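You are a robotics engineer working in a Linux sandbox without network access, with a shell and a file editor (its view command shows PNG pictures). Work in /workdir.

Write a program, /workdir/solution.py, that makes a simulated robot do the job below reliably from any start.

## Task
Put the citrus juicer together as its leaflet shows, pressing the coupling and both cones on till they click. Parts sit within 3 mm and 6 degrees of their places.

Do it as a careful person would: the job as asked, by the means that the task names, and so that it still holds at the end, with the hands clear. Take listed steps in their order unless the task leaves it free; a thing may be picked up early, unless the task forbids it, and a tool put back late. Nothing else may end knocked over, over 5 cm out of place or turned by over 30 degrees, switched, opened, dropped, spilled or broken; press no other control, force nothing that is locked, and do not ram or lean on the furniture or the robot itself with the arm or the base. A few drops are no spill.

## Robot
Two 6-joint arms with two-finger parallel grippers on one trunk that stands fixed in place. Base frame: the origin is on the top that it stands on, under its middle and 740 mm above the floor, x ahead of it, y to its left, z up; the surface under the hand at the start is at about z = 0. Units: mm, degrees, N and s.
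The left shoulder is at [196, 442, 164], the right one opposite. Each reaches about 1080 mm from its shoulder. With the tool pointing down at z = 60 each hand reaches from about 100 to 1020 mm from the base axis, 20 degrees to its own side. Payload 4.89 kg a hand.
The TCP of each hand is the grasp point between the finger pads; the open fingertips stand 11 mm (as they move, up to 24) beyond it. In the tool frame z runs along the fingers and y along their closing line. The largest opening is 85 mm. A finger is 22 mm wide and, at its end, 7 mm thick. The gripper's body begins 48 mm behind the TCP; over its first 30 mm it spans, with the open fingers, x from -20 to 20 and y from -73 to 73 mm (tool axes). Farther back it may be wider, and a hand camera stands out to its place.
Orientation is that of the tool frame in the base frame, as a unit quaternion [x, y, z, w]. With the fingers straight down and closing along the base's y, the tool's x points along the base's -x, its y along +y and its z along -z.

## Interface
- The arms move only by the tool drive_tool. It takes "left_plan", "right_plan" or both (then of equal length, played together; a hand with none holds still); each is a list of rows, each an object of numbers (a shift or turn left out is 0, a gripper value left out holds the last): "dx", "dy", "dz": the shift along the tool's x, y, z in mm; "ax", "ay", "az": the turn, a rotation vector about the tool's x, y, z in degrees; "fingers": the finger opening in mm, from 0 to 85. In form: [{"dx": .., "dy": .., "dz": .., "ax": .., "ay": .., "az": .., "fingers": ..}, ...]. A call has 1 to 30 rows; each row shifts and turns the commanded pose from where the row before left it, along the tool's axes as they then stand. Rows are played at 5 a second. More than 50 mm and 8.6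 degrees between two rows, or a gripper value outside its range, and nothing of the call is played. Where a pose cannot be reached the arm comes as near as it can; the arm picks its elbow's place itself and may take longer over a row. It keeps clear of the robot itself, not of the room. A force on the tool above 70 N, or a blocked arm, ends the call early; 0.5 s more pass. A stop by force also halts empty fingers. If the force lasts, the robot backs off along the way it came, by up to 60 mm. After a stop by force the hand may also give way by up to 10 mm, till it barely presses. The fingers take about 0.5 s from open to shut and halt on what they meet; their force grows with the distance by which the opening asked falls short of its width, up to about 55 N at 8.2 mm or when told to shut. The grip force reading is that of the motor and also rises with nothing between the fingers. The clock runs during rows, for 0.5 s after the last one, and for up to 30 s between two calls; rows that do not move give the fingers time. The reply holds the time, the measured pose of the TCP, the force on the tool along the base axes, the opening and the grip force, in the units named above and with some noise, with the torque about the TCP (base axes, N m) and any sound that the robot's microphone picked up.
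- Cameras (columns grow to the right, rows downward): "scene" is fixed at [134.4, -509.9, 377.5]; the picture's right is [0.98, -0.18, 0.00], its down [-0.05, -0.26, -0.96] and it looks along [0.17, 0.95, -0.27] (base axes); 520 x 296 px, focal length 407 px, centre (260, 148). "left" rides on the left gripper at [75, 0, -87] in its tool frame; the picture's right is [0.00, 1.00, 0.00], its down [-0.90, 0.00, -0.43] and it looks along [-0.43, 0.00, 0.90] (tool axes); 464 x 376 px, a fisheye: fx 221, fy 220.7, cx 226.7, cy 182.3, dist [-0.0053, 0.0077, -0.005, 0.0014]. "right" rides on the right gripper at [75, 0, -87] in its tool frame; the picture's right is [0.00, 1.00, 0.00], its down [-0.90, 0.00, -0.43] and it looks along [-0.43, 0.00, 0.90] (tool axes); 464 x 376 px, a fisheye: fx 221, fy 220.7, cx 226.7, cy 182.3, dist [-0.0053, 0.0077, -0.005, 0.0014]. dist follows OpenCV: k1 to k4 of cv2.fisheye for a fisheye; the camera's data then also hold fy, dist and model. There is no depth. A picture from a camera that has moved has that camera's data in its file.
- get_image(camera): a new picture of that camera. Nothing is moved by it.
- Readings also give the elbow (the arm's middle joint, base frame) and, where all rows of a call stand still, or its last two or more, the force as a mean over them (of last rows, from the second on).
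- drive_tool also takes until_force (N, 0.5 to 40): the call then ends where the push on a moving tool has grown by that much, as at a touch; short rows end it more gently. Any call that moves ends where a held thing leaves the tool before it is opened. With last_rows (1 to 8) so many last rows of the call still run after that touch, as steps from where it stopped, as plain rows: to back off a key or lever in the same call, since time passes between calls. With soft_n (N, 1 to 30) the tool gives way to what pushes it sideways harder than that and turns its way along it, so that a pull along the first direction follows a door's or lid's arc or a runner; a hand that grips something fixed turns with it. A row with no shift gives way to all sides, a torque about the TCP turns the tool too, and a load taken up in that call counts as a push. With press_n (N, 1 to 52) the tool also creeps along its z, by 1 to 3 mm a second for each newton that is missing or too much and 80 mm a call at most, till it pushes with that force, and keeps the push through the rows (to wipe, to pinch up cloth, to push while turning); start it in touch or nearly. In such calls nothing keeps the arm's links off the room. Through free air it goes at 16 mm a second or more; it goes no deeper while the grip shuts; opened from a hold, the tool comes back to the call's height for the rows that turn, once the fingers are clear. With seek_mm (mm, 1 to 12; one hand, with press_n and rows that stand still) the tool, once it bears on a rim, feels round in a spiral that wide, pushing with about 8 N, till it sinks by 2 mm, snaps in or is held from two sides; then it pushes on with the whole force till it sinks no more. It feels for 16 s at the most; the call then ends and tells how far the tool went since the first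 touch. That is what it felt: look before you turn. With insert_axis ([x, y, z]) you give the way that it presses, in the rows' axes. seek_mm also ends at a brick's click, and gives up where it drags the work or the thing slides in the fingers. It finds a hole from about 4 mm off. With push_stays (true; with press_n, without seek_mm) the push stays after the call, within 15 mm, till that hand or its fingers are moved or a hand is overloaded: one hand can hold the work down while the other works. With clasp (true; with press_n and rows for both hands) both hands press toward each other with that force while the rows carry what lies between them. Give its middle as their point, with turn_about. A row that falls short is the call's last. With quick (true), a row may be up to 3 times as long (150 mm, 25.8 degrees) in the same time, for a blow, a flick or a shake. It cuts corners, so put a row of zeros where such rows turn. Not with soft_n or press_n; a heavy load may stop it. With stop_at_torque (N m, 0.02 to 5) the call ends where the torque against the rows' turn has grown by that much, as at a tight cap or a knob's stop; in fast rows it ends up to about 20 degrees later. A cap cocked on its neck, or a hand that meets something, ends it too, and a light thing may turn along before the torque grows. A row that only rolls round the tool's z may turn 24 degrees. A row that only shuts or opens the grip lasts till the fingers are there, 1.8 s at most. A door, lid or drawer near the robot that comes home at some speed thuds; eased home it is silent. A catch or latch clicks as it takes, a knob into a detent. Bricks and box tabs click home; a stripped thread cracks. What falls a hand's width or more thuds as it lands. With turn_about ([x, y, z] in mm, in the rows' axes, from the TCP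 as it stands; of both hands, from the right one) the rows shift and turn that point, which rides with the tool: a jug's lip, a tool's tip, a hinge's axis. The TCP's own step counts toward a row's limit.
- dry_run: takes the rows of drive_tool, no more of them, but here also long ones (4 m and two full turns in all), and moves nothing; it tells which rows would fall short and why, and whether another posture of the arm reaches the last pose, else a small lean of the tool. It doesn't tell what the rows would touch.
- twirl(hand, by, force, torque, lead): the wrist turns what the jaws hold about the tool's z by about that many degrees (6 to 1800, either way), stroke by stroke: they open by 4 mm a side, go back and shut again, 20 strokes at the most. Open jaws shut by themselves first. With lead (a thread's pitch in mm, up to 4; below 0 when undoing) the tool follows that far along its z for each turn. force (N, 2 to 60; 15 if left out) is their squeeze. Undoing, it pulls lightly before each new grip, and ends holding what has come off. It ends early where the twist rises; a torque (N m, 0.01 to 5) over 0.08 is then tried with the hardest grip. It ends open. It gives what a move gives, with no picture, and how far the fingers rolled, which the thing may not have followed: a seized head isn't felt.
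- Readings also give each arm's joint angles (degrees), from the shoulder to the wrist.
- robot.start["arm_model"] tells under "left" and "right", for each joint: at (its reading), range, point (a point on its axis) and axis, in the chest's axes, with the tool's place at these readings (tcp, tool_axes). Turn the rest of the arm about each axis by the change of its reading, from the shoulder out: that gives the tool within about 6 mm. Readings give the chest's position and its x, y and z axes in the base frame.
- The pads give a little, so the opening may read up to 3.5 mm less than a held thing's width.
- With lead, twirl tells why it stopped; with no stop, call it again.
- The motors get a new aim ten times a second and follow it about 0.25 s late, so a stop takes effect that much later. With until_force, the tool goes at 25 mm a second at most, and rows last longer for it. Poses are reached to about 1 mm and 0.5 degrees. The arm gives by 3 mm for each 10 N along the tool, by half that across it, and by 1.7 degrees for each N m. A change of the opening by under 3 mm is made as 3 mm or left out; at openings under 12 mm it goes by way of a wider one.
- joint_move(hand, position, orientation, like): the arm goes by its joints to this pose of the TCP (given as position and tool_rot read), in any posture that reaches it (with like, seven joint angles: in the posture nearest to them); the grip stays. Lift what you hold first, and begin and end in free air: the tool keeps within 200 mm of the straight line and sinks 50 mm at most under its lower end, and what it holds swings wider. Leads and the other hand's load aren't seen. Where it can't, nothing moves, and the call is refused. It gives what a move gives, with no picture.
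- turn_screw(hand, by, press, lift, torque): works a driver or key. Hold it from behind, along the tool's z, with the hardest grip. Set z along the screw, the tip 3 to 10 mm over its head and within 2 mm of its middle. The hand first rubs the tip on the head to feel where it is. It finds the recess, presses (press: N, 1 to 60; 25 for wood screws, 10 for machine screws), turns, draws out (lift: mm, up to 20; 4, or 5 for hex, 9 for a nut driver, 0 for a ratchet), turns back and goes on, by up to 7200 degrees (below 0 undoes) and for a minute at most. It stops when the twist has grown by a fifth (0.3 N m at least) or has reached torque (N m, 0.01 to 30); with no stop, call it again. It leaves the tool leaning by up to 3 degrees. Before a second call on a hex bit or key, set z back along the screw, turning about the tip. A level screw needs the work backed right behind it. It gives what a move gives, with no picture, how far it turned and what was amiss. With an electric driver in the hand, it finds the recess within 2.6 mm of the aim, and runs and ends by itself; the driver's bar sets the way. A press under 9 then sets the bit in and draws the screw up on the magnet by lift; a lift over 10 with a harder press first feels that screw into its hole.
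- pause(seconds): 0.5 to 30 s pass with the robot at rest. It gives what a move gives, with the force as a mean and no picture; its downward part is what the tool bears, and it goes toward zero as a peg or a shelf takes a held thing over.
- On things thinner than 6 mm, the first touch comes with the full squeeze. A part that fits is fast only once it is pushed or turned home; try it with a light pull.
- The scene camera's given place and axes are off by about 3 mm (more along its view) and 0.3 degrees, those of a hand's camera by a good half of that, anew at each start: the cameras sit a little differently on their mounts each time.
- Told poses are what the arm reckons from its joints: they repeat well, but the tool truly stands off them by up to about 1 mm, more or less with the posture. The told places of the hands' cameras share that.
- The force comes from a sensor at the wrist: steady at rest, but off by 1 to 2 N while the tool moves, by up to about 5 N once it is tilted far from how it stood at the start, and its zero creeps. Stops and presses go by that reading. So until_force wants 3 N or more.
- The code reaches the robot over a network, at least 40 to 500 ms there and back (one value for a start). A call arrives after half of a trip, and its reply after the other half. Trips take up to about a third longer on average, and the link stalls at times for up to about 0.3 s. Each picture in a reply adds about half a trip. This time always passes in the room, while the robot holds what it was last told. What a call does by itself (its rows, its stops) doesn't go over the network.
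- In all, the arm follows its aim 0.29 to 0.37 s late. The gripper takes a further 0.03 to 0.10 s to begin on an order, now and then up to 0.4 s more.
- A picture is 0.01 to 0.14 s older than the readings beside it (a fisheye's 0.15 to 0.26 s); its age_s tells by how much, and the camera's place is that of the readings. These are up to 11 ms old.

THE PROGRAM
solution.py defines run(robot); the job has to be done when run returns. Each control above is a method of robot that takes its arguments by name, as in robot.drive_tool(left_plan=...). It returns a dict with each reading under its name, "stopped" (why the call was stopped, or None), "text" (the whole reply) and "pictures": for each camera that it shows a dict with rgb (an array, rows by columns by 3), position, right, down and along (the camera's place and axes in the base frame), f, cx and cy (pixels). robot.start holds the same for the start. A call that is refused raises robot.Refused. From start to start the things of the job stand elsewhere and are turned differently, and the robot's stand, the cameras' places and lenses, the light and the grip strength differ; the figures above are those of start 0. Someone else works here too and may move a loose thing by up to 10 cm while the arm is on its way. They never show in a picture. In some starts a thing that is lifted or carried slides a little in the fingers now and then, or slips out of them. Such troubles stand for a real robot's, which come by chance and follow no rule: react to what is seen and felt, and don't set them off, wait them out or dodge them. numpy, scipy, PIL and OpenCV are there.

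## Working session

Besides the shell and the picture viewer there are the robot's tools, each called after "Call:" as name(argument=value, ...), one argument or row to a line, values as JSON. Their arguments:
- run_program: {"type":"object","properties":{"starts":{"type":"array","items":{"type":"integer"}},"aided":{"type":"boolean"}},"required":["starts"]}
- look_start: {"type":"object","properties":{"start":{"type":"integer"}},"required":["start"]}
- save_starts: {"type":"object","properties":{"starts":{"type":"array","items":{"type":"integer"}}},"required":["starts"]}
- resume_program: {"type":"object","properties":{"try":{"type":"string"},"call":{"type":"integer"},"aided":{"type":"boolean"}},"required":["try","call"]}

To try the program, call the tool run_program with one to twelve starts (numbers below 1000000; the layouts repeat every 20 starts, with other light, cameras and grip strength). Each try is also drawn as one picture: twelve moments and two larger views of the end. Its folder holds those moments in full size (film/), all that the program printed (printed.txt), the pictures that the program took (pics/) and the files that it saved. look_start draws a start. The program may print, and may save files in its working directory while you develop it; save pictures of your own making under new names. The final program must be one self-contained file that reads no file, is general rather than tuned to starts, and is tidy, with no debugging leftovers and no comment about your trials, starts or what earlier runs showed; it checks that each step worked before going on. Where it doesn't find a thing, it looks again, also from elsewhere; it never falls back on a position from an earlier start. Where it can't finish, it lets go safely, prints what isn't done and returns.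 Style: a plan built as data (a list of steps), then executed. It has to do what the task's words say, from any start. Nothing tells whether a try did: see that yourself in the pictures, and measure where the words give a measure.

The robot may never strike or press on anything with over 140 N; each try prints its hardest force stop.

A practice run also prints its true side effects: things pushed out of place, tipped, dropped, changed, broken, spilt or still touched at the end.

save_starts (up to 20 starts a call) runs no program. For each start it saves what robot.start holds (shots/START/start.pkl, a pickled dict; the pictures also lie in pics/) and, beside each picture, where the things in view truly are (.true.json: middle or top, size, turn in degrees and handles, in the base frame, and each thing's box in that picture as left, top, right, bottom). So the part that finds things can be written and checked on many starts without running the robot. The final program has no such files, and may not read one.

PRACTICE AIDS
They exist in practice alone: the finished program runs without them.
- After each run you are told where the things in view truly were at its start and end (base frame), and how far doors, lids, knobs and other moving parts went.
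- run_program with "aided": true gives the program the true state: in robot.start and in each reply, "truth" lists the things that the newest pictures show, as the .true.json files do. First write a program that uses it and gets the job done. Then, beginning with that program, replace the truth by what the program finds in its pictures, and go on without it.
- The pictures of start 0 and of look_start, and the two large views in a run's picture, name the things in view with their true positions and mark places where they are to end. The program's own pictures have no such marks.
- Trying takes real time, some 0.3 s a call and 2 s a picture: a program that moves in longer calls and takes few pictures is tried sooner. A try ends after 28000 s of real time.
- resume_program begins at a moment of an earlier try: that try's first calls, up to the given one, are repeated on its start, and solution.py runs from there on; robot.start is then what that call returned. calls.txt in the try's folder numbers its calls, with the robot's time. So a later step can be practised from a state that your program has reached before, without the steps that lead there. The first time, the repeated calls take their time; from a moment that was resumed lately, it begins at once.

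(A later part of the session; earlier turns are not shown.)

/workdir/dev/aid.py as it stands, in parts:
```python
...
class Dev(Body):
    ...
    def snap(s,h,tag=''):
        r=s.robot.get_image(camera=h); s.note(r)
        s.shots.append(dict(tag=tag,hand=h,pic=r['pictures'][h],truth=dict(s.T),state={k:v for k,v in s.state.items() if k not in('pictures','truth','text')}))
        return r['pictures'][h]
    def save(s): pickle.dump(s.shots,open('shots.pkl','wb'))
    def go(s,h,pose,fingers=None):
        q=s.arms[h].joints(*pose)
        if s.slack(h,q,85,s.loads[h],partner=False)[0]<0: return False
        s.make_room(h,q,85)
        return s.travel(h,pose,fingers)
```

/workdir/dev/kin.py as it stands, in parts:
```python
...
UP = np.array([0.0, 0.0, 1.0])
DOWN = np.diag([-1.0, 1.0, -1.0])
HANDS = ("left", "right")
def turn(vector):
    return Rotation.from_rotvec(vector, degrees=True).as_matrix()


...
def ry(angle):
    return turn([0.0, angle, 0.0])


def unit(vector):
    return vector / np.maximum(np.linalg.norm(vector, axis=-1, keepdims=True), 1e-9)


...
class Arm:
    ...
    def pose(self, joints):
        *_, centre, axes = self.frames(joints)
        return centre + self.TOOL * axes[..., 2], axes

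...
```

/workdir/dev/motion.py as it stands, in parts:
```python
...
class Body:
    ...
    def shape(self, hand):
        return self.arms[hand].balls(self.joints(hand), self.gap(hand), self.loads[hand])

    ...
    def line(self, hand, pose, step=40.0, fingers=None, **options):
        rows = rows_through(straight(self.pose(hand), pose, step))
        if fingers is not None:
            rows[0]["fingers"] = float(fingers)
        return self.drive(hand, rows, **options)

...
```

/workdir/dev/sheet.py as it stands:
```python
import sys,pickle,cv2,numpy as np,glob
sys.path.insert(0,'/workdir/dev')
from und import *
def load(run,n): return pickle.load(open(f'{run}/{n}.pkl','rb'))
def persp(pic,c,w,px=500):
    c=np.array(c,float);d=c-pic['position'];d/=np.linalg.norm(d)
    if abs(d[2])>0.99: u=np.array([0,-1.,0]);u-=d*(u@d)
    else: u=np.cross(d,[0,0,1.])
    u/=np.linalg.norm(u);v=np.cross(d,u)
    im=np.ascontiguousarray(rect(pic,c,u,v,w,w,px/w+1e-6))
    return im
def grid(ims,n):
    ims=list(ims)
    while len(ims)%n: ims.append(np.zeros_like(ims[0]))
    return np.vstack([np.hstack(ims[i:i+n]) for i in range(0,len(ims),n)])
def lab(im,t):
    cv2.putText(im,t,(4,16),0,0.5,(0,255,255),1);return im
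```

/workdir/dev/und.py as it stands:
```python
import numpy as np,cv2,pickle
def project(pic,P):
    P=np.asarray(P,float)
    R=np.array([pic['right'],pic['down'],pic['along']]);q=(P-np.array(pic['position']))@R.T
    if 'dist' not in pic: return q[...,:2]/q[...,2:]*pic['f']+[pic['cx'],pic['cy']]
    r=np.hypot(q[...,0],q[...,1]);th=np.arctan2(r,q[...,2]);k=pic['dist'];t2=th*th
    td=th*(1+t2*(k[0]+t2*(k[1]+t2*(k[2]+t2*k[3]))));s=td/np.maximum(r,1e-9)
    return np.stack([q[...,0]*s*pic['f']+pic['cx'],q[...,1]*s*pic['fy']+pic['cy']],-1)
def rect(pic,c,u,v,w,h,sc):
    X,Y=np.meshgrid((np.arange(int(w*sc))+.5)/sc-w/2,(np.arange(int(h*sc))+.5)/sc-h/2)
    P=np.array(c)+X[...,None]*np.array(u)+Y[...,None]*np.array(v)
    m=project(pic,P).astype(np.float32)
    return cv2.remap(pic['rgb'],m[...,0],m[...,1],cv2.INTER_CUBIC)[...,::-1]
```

Call:
run_program(
  starts=[1],
  aided=true,
)

```text
start 1: the program ran to its end; ended at 376 s after 243 calls; force stops 0; side effects: none; picture: runs/008_start1/film.png
truly, at the start (base frame, mm): juicer motor base middle [408.0, 129.0, 37.0], turned 104.0 degrees; drive spindle middle [244.0, 199.0, 31.0], turned -72.0 degrees; juice pitcher middle [443.0, 290.0, 30.0], turned 1.0 degrees; pulp basket middle [413.0, -54.0, 13.0], turned 8.0 degrees; pulp control ring middle [209.0, -155.0, 12.0], turned 42.0 degrees; dust cover middle [402.0, 461.0, 32.0], turned 153.0 degrees; drive coupling middle [166.0, 206.0, 11.0], turned -88.0 degrees; lime cone middle [289.0, 21.0, 17.0], turned -62.0 degrees; lemon cone middle [253.0, 400.0, 23.0], turned -73.0 degrees; citrus juicer leaflet middle [640.0, 100.0, 133.0], turned -90.0 degrees; spindle holder middle [244.0, 199.0, 9.0], turned -72.0 degrees
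truly, at the end (base frame, mm): juicer motor base middle [408.0, 129.0, 37.0], turned 104.0 degrees; drive spindle middle [244.0, 199.0, 31.0], turned -72.0 degrees; juice pitcher middle [443.0, 290.0, 30.0], turned 1.0 degrees; pulp basket middle [413.0, -54.0, 13.0], turned 8.0 degrees; pulp control ring middle [209.0, -155.0, 12.0], turned 42.0 degrees; dust cover middle [402.0, 461.0, 32.0], turned 153.0 degrees; drive coupling middle [166.0, 206.0, 11.0], turned -88.0 degrees; lime cone middle [289.0, 21.0, 17.0], turned -62.0 degrees; lemon cone middle [253.0, 400.0, 23.0], turned -73.0 degrees; brass thumb nut middle [271.0, -425.0, 8.0], turned -90.0 degrees; stand post middle [276.0, -497.0, 51.0], turned -90.0 degrees; spindle holder middle [244.0, 199.0, 9.0], turned -72.0 degrees; post holder middle [276.0, -525.0, 10.0], turned -90.0 degrees; stand post middle [276.0, -553.0, 51.0], turned -90.0 degrees; glass vase middle [361.0, -555.0, 50.0], turned -90.0 degrees
juicer motor base 8 74.8
juice pitcher 7 131.7
dust cover 1 136.5
lemon cone 2 149.6
drive spindle 3 175.6
lime cone 8 245.0
pulp basket 7 308.5
pulp control ring 7 376.1
```

```bash
cd /workdir; cat > dev/see.py <<'E'


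class View:
    def __init__(self, picture, error=np.zeros(6)):
        self.rgb = picture["rgb"]
        self.told = np.array(picture["position"], float), np.array([picture[k] for k in ("right", "down", "along")], float)
        self.focal = np.array([picture["f"], picture["fy"]])
        self.centre = np.array([picture["cx"], picture["cy"]])
        self.dist = np.array(picture["dist"])
        self.error = error
        self.image = cv2.GaussianBlur(self.rgb.astype(np.float32), (0, 0), 0.6)

    def camera(self, error=None):
        error = self.error if error is None else error
        position, axes = self.told
        return position + error[:3] @ axes, turn(error[3:]) @ axes

    def project(self, points, error=None):
        position, axes = self.camera(error)
        local = (points - position) @ axes.T
        off = np.maximum(np.hypot(local[..., 0], local[..., 1]), 1e-9)
        angle = np.arctan2(off, local[..., 2])
        bent = angle * np.polyval([*self.dist[::-1], 1.0], angle ** 2)
        return local[..., :2] * (bent / off)[..., None] * self.focal + self.centre

    def sample(self, pixels, image=None, how=cv2.INTER_LINEAR):
        image = self.image if image is None else image
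        pixels = pixels.astype(np.float32)
        return cv2.remap(image, pixels[..., 0], pixels[..., 1], how, borderMode=cv2.BORDER_CONSTANT)


def circle(radius, height, count=72):
    angle = np.linspace(0, 2 * np.pi, count, endpoint=False)
    return np.stack([radius * np.cos(angle), radius * np.sin(angle), np.full(count, float(height))], axis=-1)
E
cat > dev/env.py <<'E'
import sys,pickle,glob,json,time
sys.path.insert(0,'/workdir/dev')
from sheet import *
for f in ('kin','motion','see'): exec(open(f'/workdir/dev/{f}.py').read())
def shots(run): return pickle.load(open(glob.glob(f'/workdir/runs/{run:03d}_*/shots.pkl')[0],'rb'))
def bgr(im): return np.ascontiguousarray(np.clip(im,0,255).astype(np.uint8)[...,::-1])
E
python3 - <<'E'
exec(open('dev/env.py').read())
S=shots(8)
def rzmap(name,rmax,zmax,off=(0,0),res=4):
    out=0;n=0
    for s in S:
        if s['tag']!=name: continue
        v=View(s['pic']); c=np.array(s['truth'][name]['centre'],float); c[2]=0
        if name=='juice pitcher': c[:2]-=13*np.array([1,0.0])
        r=np.arange(1,rmax*res)/res; z=np.arange(zmax*res,-2*res,-1)/res
        acc=np.zeros((len(z),len(r)))
        gx=cv2.Sobel(v.image,-1,1,0)/8; gy=cv2.Sobel(v.image,-1,0,1)/8
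        for a in np.linspace(0,2*np.pi,60,endpoint=False):
            P=c+np.stack(np.broadcast_arrays(r[None]*np.cos(a),r[None]*np.sin(a),z[:,None]),-1)
            u=v.project(P); t=unit(v.project(P+[-np.sin(a),np.cos(a),0])-u)
            g=np.linalg.norm(v.sample(u,gx)*t[...,1:]-v.sample(u,gy)*t[...,:1],axis=-1)
            acc+=np.sqrt(np.minimum(g,25))
        out=out+acc;n+=1
    out=(out-out.min())/(out.max()-out.min())*255
    im=cv2.resize(out.astype(np.uint8),None,fx=1.75,fy=1.75); im=cv2.applyColorMap(im,cv2.COLORMAP_INFERNO)
    for r in range(0,rmax,10): cv2.putText(im,str(r),(r*7,im.shape[0]-3),0,0.4,(255,255,255)); cv2.line(im,(r*7-2,0),(r*7-2,im.shape[0]),(90,90,90))
    for z in range(0,zmax,10): cv2.putText(im,str(z),(2,(zmax-z)*7),0,0.4,(255,255,255)); cv2.line(im,(0,(zmax-z)*7),(im.shape[1],(zmax-z)*7),(90,90,90))
    return im
cv2.imwrite('v/a.png',np.hstack([rzmap(n,68,80) for n in ('juicer motor base','juice pitcher','pulp basket')]))
E
```

```text
(no output)
```

View /workdir/v/a.png

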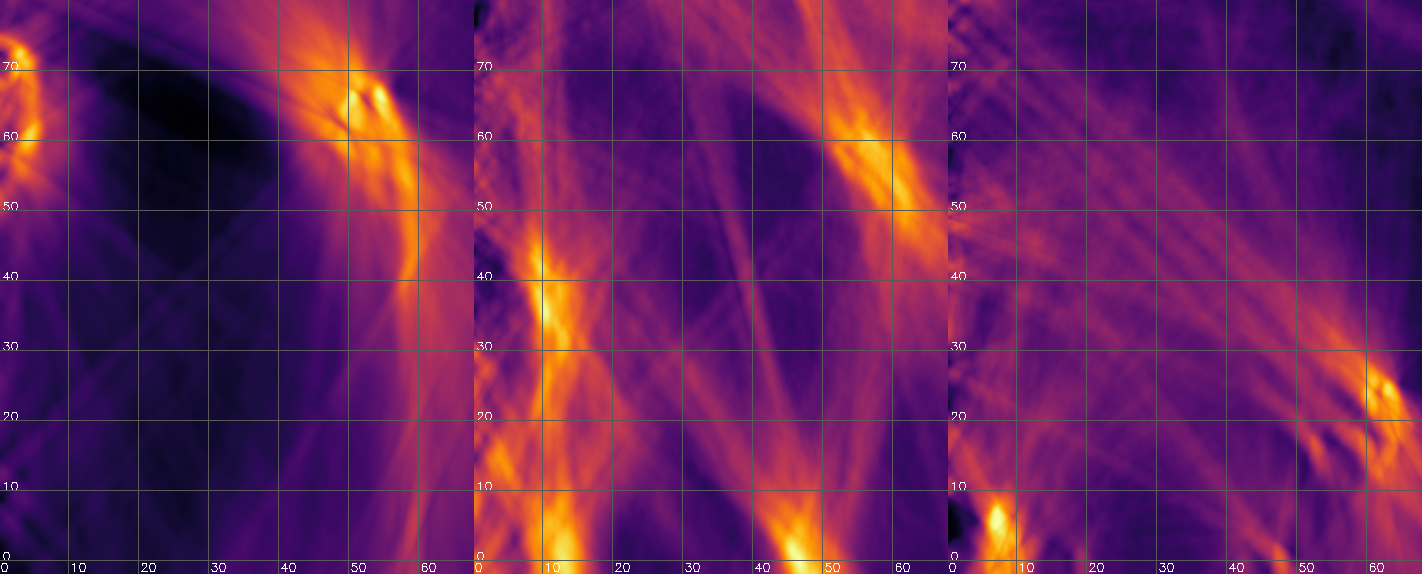

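```bash
cd /workdir; cat >> dev/see.py <<'E'


def outline(eye, profile, count):
    points = np.vstack([circle(r, z, 48) for r, z in profile])
    ahead = unit(points.mean(axis=0) - eye)
    across = unit(np.cross(ahead, [0.36, 0.8, 0.48] if abs(ahead[2]) > 0.8 else UP))
    rays = points - eye
    flat = rays @ np.array([across, np.cross(ahead, across)]).T / (rays @ ahead)[:, None]
    hull = cv2.convexHull((flat * 1000).astype(np.float32), returnPoints=False)[:, 0]
    hull = np.append(hull, hull[0])
    length = np.concatenate([[0], np.cumsum(np.linalg.norm(np.diff(flat[hull], axis=0), axis=1))])
    at = np.linspace(0, length[-1], count, endpoint=False)
    return np.stack([np.interp(at, length, points[hull, k]) for k in range(3)], axis=-1)


def outward(pixels):
    along = unit(np.roll(pixels, -1, axis=0) - np.roll(pixels, 1, axis=0))
    normals = np.stack([along[:, 1], -along[:, 0]], axis=-1)
    return normals * np.sign(((pixels - pixels.mean(axis=0)) * normals).sum())
E
cat > dev/geo.py <<'E'
exec(open('/workdir/dev/env.py').read())
def find(v,u,n,reach,w=None):
    t=np.arange(-reach-1,reach+1.01,0.25)
    prof=v.sample(u[:,None]+t[:,None]*n[:,None],how=cv2.INTER_CUBIC)
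    g=(prof[:,:-8]-prof[:,8:])/2
    g=np.linalg.norm(g,axis=-1) if w is None else g@np.array(w,float)
    k=g[:,1:-1].argmax(1)+1; i=np.arange(len(k))
    a,b,c=g[i,k-1],g[i,k],g[i,k+1]
    ok=(b>a)&(b>c)&(prof.sum(-1).min(1)>110)
    off=t[4:-4][k]+0.25*0.5*(a-c)/np.minimum(a-2*b+c,-1e-6)
    return off,np.where(ok,b,0)
def bundle(views,items,centres,err,free_err=True,reaches=(4,3,2,1.5,1.5),fix=()):
    # items: list of [name, kind, profile(list of [r,z]), w]
    names=list(centres)
    for reach in reaches:
        obs=[]
        for j,(name,kind,prof,w) in enumerate(items):
            for tag,v in views:
                if tag!=name: continue
                v.error=err; c=np.array([*centres[name],0])
                P=circle(*prof[0]) if kind=='c' else outline(v.camera()[0]-c,prof,100)
                u=v.project(P+c); n=outward(u); off,s=find(v,u,n,reach,w); ok=s>max(0.4,0.25*np.percentile(s,75))
                obs.append((j,v,P[ok],(u+off[:,None]*n)[ok],n[ok]))
        x0=np.concatenate([err,*[centres[n] for n in names],np.zeros(2*len(items))])
        def res(x,split=False):
            out=[]; e=x[:6] if free_err else err
            for j,v,P,u,n in obs:
                k=names.index(items[j][0]); c=np.array([*x[6+2*k:8+2*k],0]); dr,dz=x[6+2*len(names)+2*j:][:2]
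                if j in fix: dz=0
                out.append(((v.project(P+unit(P*[1,1,0])*dr+[0,0,dz]+c,e)-u)*n).sum(1))
            if split: return out
            return np.concatenate(out+[(x-x0)*0.02,x[3:6]*2])
        r=least_squares(res,x0,loss='cauchy',f_scale=0.4); x=r.x
        if free_err: err=x[:6]
        for k,n in enumerate(names): centres[n]=x[6+2*k:8+2*k]
        for j,it in enumerate(items):
            d=x[6+2*len(names)+2*j:][:2].copy()
            if j in fix: d[1]=0
            it[2]=(np.array(it[2])+d).tolist()
    rs=res(x,True)
    for j,it in enumerate(items):
        e=np.concatenate([r for r,o in zip(rs,obs) if o[0]==j]); print(it[0],it[1],np.round(it[2],2).tolist(),'n',len(e),'mad %.2f'%np.median(np.abs(e)))
    print('err',np.round(err,2),{n:np.round(c,2).tolist() for n,c in centres.items()})
    return err
def overlay(v,c,items,w,zc,px=380):
    pic=dict(position=v.camera()[0],right=v.camera()[1][0],down=v.camera()[1][1],along=v.camera()[1][2],f=v.focal[0],fy=v.focal[1],cx=v.centre[0],cy=v.centre[1],dist=v.dist,rgb=v.rgb)
    c=np.array([c[0],c[1],0.]); m=c+[0,0,zc]; im=persp(pic,m,w,px)
    d=unit(m-pic['position'])
    if abs(d[2])>0.99: u=np.array([0,-1.,0]);u-=d*(u@d)
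    else: u=np.cross(d,[0,0,1.])
    u=unit(u);vv=np.cross(d,u); D=np.linalg.norm(m-pic['position'])
    for it in items:
        P=(circle(*it[2][0]) if it[1]=='c' else outline(pic['position']-c,it[2],72))+c-pic['position']
        xy=np.stack([P@u,P@vv],-1)/(P@d)[:,None]*D*px/w+px/2-0.5
        for p in xy[::2]: cv2.circle(im,tuple(np.round(p*16).astype(int)),12,(255,0,255),-1,cv2.LINE_AA,4)
    return im
E
python3 - <<'E'
exec(open('dev/geo.py').read())
S=shots(8); V=[(s['tag'],View(s['pic'])) for s in S]; T=S[-1]['truth']
G=[1/3]*3; O=[0.7,0,-0.7]
items=[['pulp control ring','o',[[45,0],[45,3]],O],['pulp control ring','c',[[11.5,2]],[-.7,0,.7]],
 ['juicer motor base','o',[[58,4],[58,52],[54,66]],G],['pulp basket','o',[[62.5,26],[62.5,17]],G],['pulp basket','c',[[7,7]],[-1/3]*3]]
C={n:np.array(T[n]['centre'][:2]) for n in {i[0] for i in items}}
err=bundle(V,items,C,np.zeros(6),fix=(0,))
pickle.dump((err,C),open('dev/cal8.pkl','wb'))
ims=[]
for n,w,z in (('pulp control ring',110,3),('juicer motor base',150,45),('pulp basket',150,15)):
    vs=[v for t,v in V if t==n]
    for v in (vs[0],vs[2],vs[-2],vs[-1]): ims.append(overlay(v,C[n],[i for i in items if i[0]==n],w,z))
cv2.imwrite('v/a.png',grid(ims,4))
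E
```

```text
pulp control ring o [[44.67, 0.0], [44.67, 3.0]] n 640 mad 0.20
pulp control ring c [[11.38, 2.0]] n 504 mad 0.16
juicer motor base o [[57.8, 5.53], [57.8, 53.53], [53.8, 67.53]] n 728 mad 0.28
pulp basket o [[62.33, 25.54], [62.33, 16.54]] n 666 mad 0.24
pulp basket c [[7.21, 7.3]] n 463 mad 0.15
err [-0.18  0.3   0.92  0.26 -0.17  0.16] {'pulp basket': [413.21, -54.07], 'pulp control ring': [209.26, -155.53], 'juicer motor base': [408.41, 128.76]}
```

View /workdir/v/a.png

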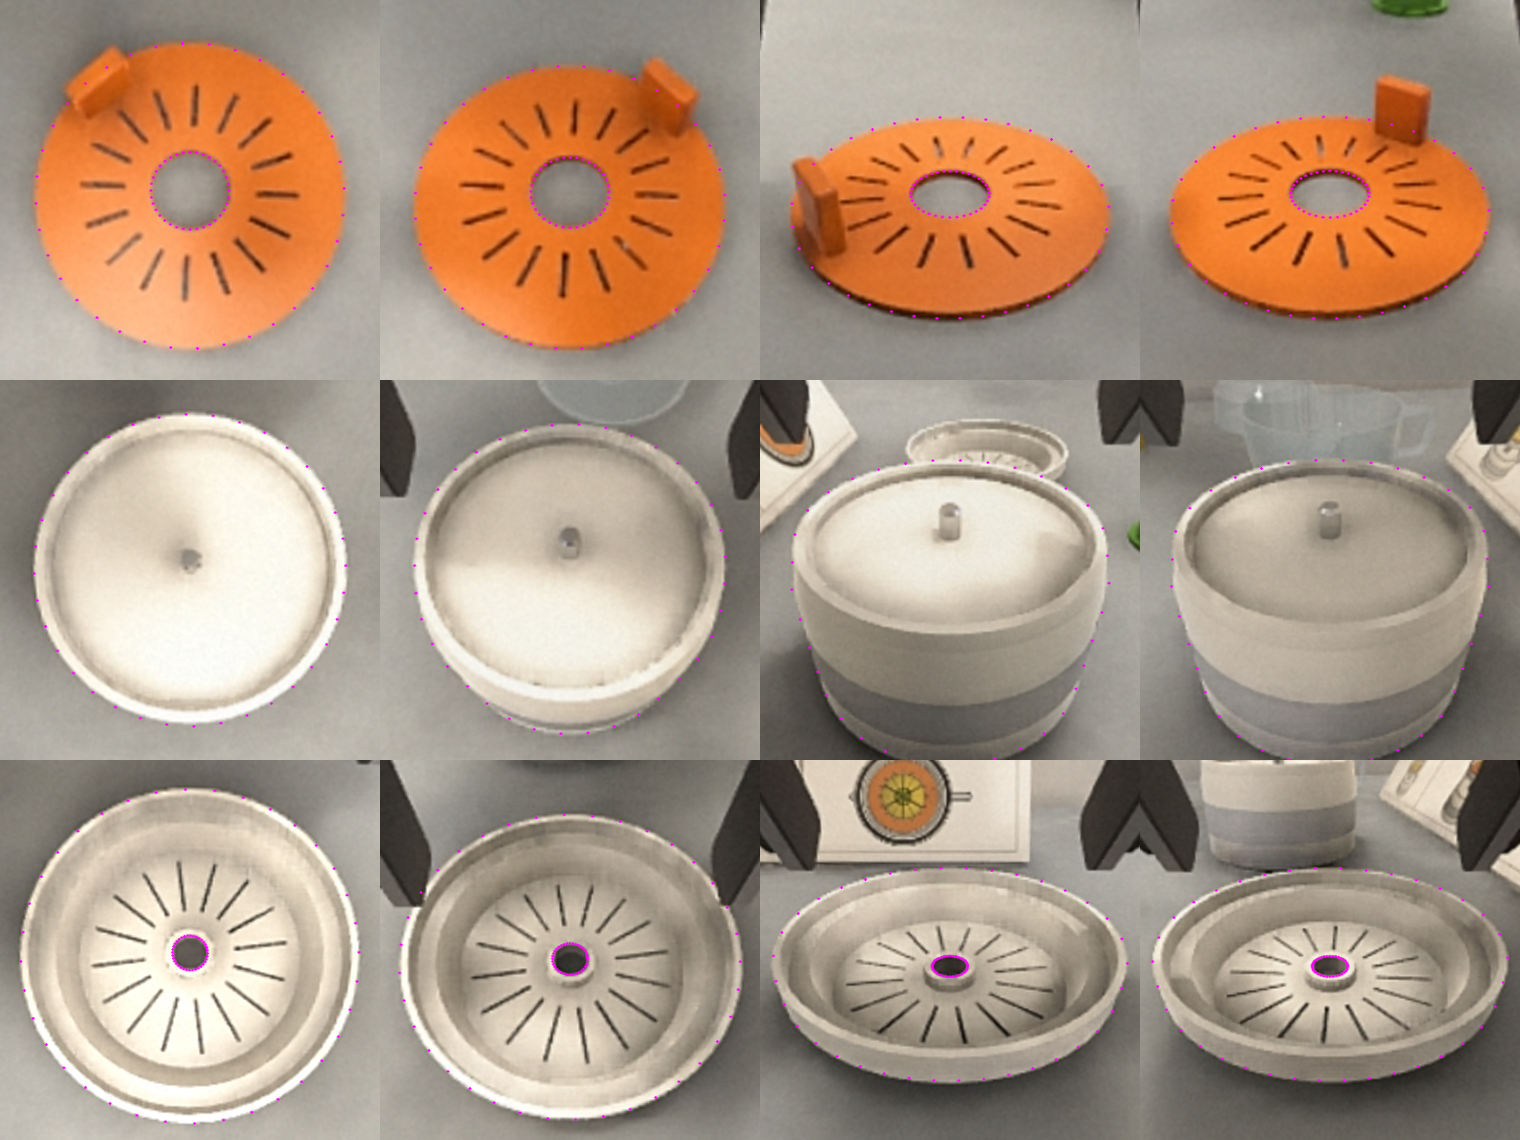

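```bash
cd /workdir; python3 - <<'E'
exec(open('dev/geo.py').read())
S=shots(8); err,C=pickle.load(open('dev/cal8.pkl','rb')); V=[(s['tag'],View(s['pic'],err)) for s in S]; T=S[-1]['truth']
for n in ('lime cone','lemon cone','drive spindle','dust cover'): C[n]=np.array(T[n]['centre'][:2])
C['juice pitcher']=np.array([431.,290])
GR=[-.2,.8,-.8]; Y=[.5,.3,-.8]
items=[['juice pitcher','c',[[58,60]],None],['juice pitcher','c',[[46.5,1]],None],['juice pitcher','c',[[11,37]],None],['juice pitcher','c',[[13,1]],None],
['juicer motor base','c',[[50.3,66]],None],['juicer motor base','o',[[4,60],[4,73],[3,74]],[-1/3]*3],['juicer motor base','c',[[50,60]],None],
['pulp basket','c',[[10.5,7.5]],None],['pulp basket','c',[[60.5,26]],None],['pulp basket','c',[[44,2]],None],['pulp basket','c',[[53,18]],None],
['lime cone','o',[[22,0],[22,2],[17,18],[11,27],[2,34]],GR],['lemon cone','o',[[28,0],[27,12],[22,25],[14,37],[2,46]],Y],
['dust cover','o',[[10,50],[10,64]],GR]]
bundle(V,items,C,err,free_err=False)
pickle.dump((err,C),open('dev/cal8b.pkl','wb'))
ims=[]
for n,w,z,ks in (('juice pitcher',180,35,(0,2,-2,-1)),('lime cone',60,15,(0,-1)),('lemon cone',80,20,(0,-1)),('drive spindle',80,35,(0,1,-1)),('dust cover',150,35,(0,))):
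    vs=[v for t,v in V if t==n]
    for k in ks: ims.append(overlay(vs[k],C[n],[i for i in items if i[0]==n],w,z))
cv2.imwrite('v/a.png',grid(ims,4))
E
```

```text
juice pitcher c [[57.87, 59.51]] n 341 mad 0.26
juice pitcher c [[47.89, 3.38]] n 460 mad 0.21
juice pitcher c [[11.84, 39.49]] n 448 mad 0.24
juice pitcher c [[11.91, 3.6]] n 478 mad 0.21
juicer motor base c [[50.14, 67.5]] n 438 mad 0.24
juicer motor base o [[3.71, 60.05], [3.71, 73.05], [2.71, 74.05]] n 712 mad 0.47
juicer motor base c [[48.69, 61.49]] n 418 mad 0.23
pulp basket c [[7.22, 7.28]] n 463 mad 0.15
pulp basket c [[62.36, 25.42]] n 467 mad 0.21
pulp basket c [[46.72, 2.33]] n 390 mad 0.19
pulp basket c [[51.8, 18.24]] n 394 mad 0.24
lime cone o [[21.78, -0.02], [21.78, 1.98], [16.78, 17.98], [10.78, 26.98], [1.78, 33.98]] n 728 mad 0.32
lemon cone o [[28.26, 1.2], [27.26, 13.2], [22.26, 26.2], [14.26, 38.2], [2.26, 47.2]] n 184 mad 0.29
dust cover o [[10.66, 48.68], [10.66, 62.68]] n 100 mad 0.24
err [-0.18  0.3   0.92  0.26 -0.17  0.16] {'pulp basket': [413.28, -54.03], 'pulp control ring': [209.26, -155.53], 'juicer motor base': [408.39, 128.69], 'lime cone': [289.35, 20.33], 'lemon cone': [252.75, 399.14], 'drive spindle': [244.0, 199.0], 'dust cover': [401.73, 460.62], 'juice pitcher': [433.6, 289.49]}
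```

View /workdir/v/a.png

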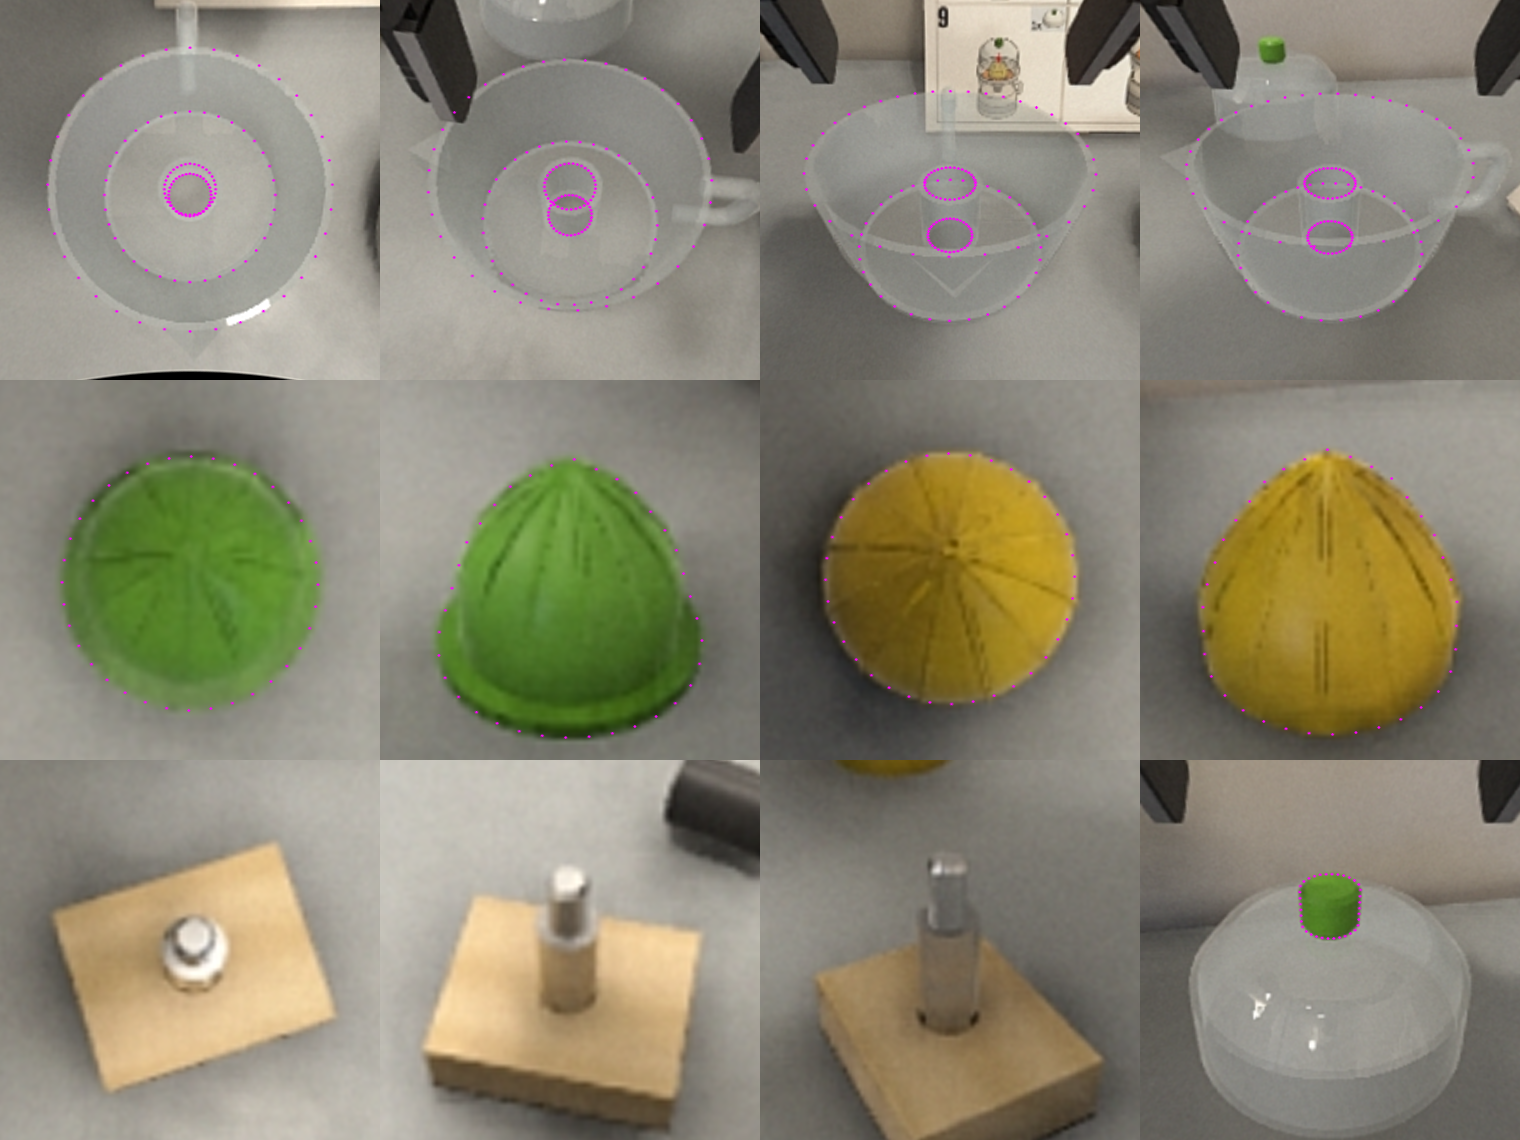

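```bash
cd /workdir; cat > dev/exp.py <<'E'
def run(robot):
    b=Dev(robot)
    for h in HANDS: b.line(h,(np.array([*b.pose(h)[0][:2],max(340,b.pose(h)[0][2])]),DOWN))
    b.room.wall=max(b.room.wall,b.pose('left')[0][1]+130)
    R=ry(12)@DOWN
    for h,ys in (('right',(-280,-100)),('left',(80,250,420,590,760,880))):
        for y in ys:
            if b.go(h,(np.array([370,y,330.]),R)): b.snap(h,'survey')
            else: print('no',y)
    print(b.state['time_s'],b.room.wall)
    b.save()
E
cat dev/kin.py dev/motion.py dev/aid.py dev/exp.py > solution.py
```

```text
(no output)
```

Call:
run_program(
  starts=[0,5,9],
  aided=true,
)

```text
start 0: the program ran to its end; ended at 23 s after 22 calls; force stops 0; side effects: none; picture: runs/009_start0/film.png
truly, at the start (base frame, mm): juicer motor base middle [350.0, 291.0, 37.0], turned 0.0 degrees; drive spindle middle [209.0, 456.0, 31.0], turned -65.0 degrees; juice pitcher middle [445.0, 516.0, 30.0], turned 0.0 degrees; pulp basket middle [421.0, 120.0, 13.0], turned -41.0 degrees; pulp control ring middle [188.0, 322.0, 12.0], turned 35.0 degrees; dust cover middle [334.0, 731.0, 32.0], turned -39.0 degrees; drive coupling middle [384.0, 396.0, 11.0], turned -76.0 degrees; lime cone middle [289.0, 69.0, 17.0], turned -173.0 degrees; lemon cone middle [286.0, 534.0, 23.0], turned -175.0 degrees; brass thumb nut middle [326.0, -175.0, 8.0], turned -90.0 degrees; brass thumb nut middle [271.0, -175.0, 8.0], turned -90.0 degrees; glass vase middle [441.0, -305.0, 50.0], turned -90.0 degrees; stand post middle [276.0, -247.0, 51.0], turned -90.0 degrees; glass vase middle [361.0, -305.0, 50.0], turned -90.0 degrees; spindle holder middle [209.0, 456.0, 9.0], turned -65.0 degrees; stand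 post middle [276.0, -303.0, 51.0], turned -90.0 degrees
truly, at the end (base frame, mm): juicer motor base middle [350.0, 291.0, 37.0], turned 0.0 degrees; drive spindle middle [209.0, 456.0, 31.0], turned -65.0 degrees; juice pitcher middle [445.0, 516.0, 30.0], turned 0.0 degrees; pulp basket middle [421.0, 120.0, 13.0], turned -41.0 degrees; pulp control ring middle [188.0, 322.0, 12.0], turned 35.0 degrees; dust cover middle [334.0, 731.0, 32.0], turned -39.0 degrees; drive coupling middle [384.0, 396.0, 11.0], turned -76.0 degrees; lime cone middle [289.0, 69.0, 17.0], turned -173.0 degrees; lemon cone middle [286.0, 534.0, 23.0], turned -175.0 degrees; spindle holder middle [209.0, 456.0, 9.0], turned -65.0 degrees; citrus juicer leaflet middle [643.0, 362.0, 133.0], turned -90.0 degrees
no 760
no 880
22.4 812.0

start 5: the program ran to its end; ended at 26 s after 28 calls; force stops 0; side effects: none; picture: runs/009_start5/film.png
truly, at the start (base frame, mm): juicer motor base middle [371.0, 539.0, 37.0], turned -5.0 degrees; drive spindle middle [211.0, 554.0, 31.0], turned -103.0 degrees; juice pitcher middle [423.0, 716.0, 30.0], turned -22.0 degrees; pulp basket middle [386.0, 322.0, 13.0], turned -91.0 degrees; pulp control ring middle [232.0, 344.0, 12.0], turned 138.0 degrees; dust cover middle [393.0, 898.0, 32.0], turned 7.0 degrees; drive coupling middle [273.0, 459.0, 11.0], turned 49.0 degrees; lime cone middle [492.0, 559.0, 17.0], turned -107.0 degrees; lemon cone middle [143.0, 673.0, 23.0], turned 28.0 degrees; spindle holder middle [211.0, 554.0, 9.0], turned -103.0 degrees; citrus juicer leaflet middle [640.0, 550.0, 133.0], turned -90.0 degrees; stand post middle [276.0, -47.0, 51.0], turned -90.0 degrees; glass vase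 middle [361.0, -105.0, 50.0], turned -90.0 degrees; glass vase middle [441.0, -105.0, 50.0], turned -90.0 degrees; brass thumb nut middle [326.0, 25.0, 8.0], turned -90.0 degrees; stand post middle [276.0, -103.0, 51.0], turned -90.0 degrees
truly, at the end (base frame, mm): juicer motor base middle [371.0, 539.0, 37.0], turned -5.0 degrees; drive spindle middle [211.0, 554.0, 31.0], turned -103.0 degrees; juice pitcher middle [423.0, 716.0, 30.0], turned -22.0 degrees; pulp basket middle [386.0, 322.0, 13.0], turned -91.0 degrees; pulp control ring middle [232.0, 344.0, 12.0], turned 138.0 degrees; dust cover middle [393.0, 898.0, 32.0], turned 7.0 degrees; drive coupling middle [273.0, 459.0, 11.0], turned 49.0 degrees; lime cone middle [492.0, 559.0, 17.0], turned -107.0 degrees; lemon cone middle [143.0, 673.0, 23.0], turned 28.0 degrees
26.0 1000.0

start 9: the program ran to its end; ended at 28 s after 28 calls; force stops 0; side effects: none; picture: runs/009_start9/film.png
truly, at the start (base frame, mm): juicer motor base middle [355.0, 537.0, 37.0], turned 37.0 degrees; drive spindle middle [304.0, 688.0, 31.0], turned -105.0 degrees; juice pitcher middle [124.0, 799.0, 30.0], turned 176.0 degrees; pulp basket middle [418.0, 356.0, 13.0], turned -91.0 degrees; pulp control ring middle [410.0, 214.0, 12.0], turned 8.0 degrees; dust cover middle [416.0, 923.0, 32.0], turned -156.0 degrees; drive coupling middle [216.0, 364.0, 11.0], turned -118.0 degrees; lime cone middle [227.0, 443.0, 17.0], turned -28.0 degrees; lemon cone middle [207.0, 618.0, 23.0], turned -160.0 degrees; stand post middle [276.0, 3.0, 51.0], turned -90.0 degrees; glass vase middle [361.0, -55.0, 50.0], turned -90.0 degrees; glass vase middle [441.0, -55.0, 50.0], turned -90.0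 degrees; brass thumb nut middle [326.0, 75.0, 8.0], turned -90.0 degrees; stand post middle [276.0, -53.0, 51.0], turned -90.0 degrees; brass thumb nut middle [271.0, 75.0, 8.0], turned -90.0 degrees; post holder middle [276.0, -25.0, 10.0], turned -90.0 degrees
truly, at the end (base frame, mm): juicer motor base middle [355.0, 537.0, 37.0], turned 37.0 degrees; drive spindle middle [304.0, 688.0, 31.0], turned -105.0 degrees; juice pitcher middle [124.0, 799.0, 30.0], turned 176.0 degrees; pulp basket middle [418.0, 356.0, 13.0], turned -91.0 degrees; pulp control ring middle [410.0, 214.0, 12.0], turned 8.0 degrees; dust cover middle [416.0, 923.0, 32.0], turned -156.0 degrees; drive coupling middle [216.0, 364.0, 11.0], turned -118.0 degrees; lime cone middle [227.0, 443.0, 17.0], turned -28.0 degrees; lemon cone middle [207.0, 618.0, 23.0], turned -160.0 degrees; spindle holder middle [304.0, 688.0, 9.0], turned -105.0 degrees
27.7 993.0
```

```bash
cd /workdir; ls runs
```

```text
002_start13
003_start13
004_start13
005_start13
006_start9
007_start9
008_start1
009_start0
009_start5
009_start9
```

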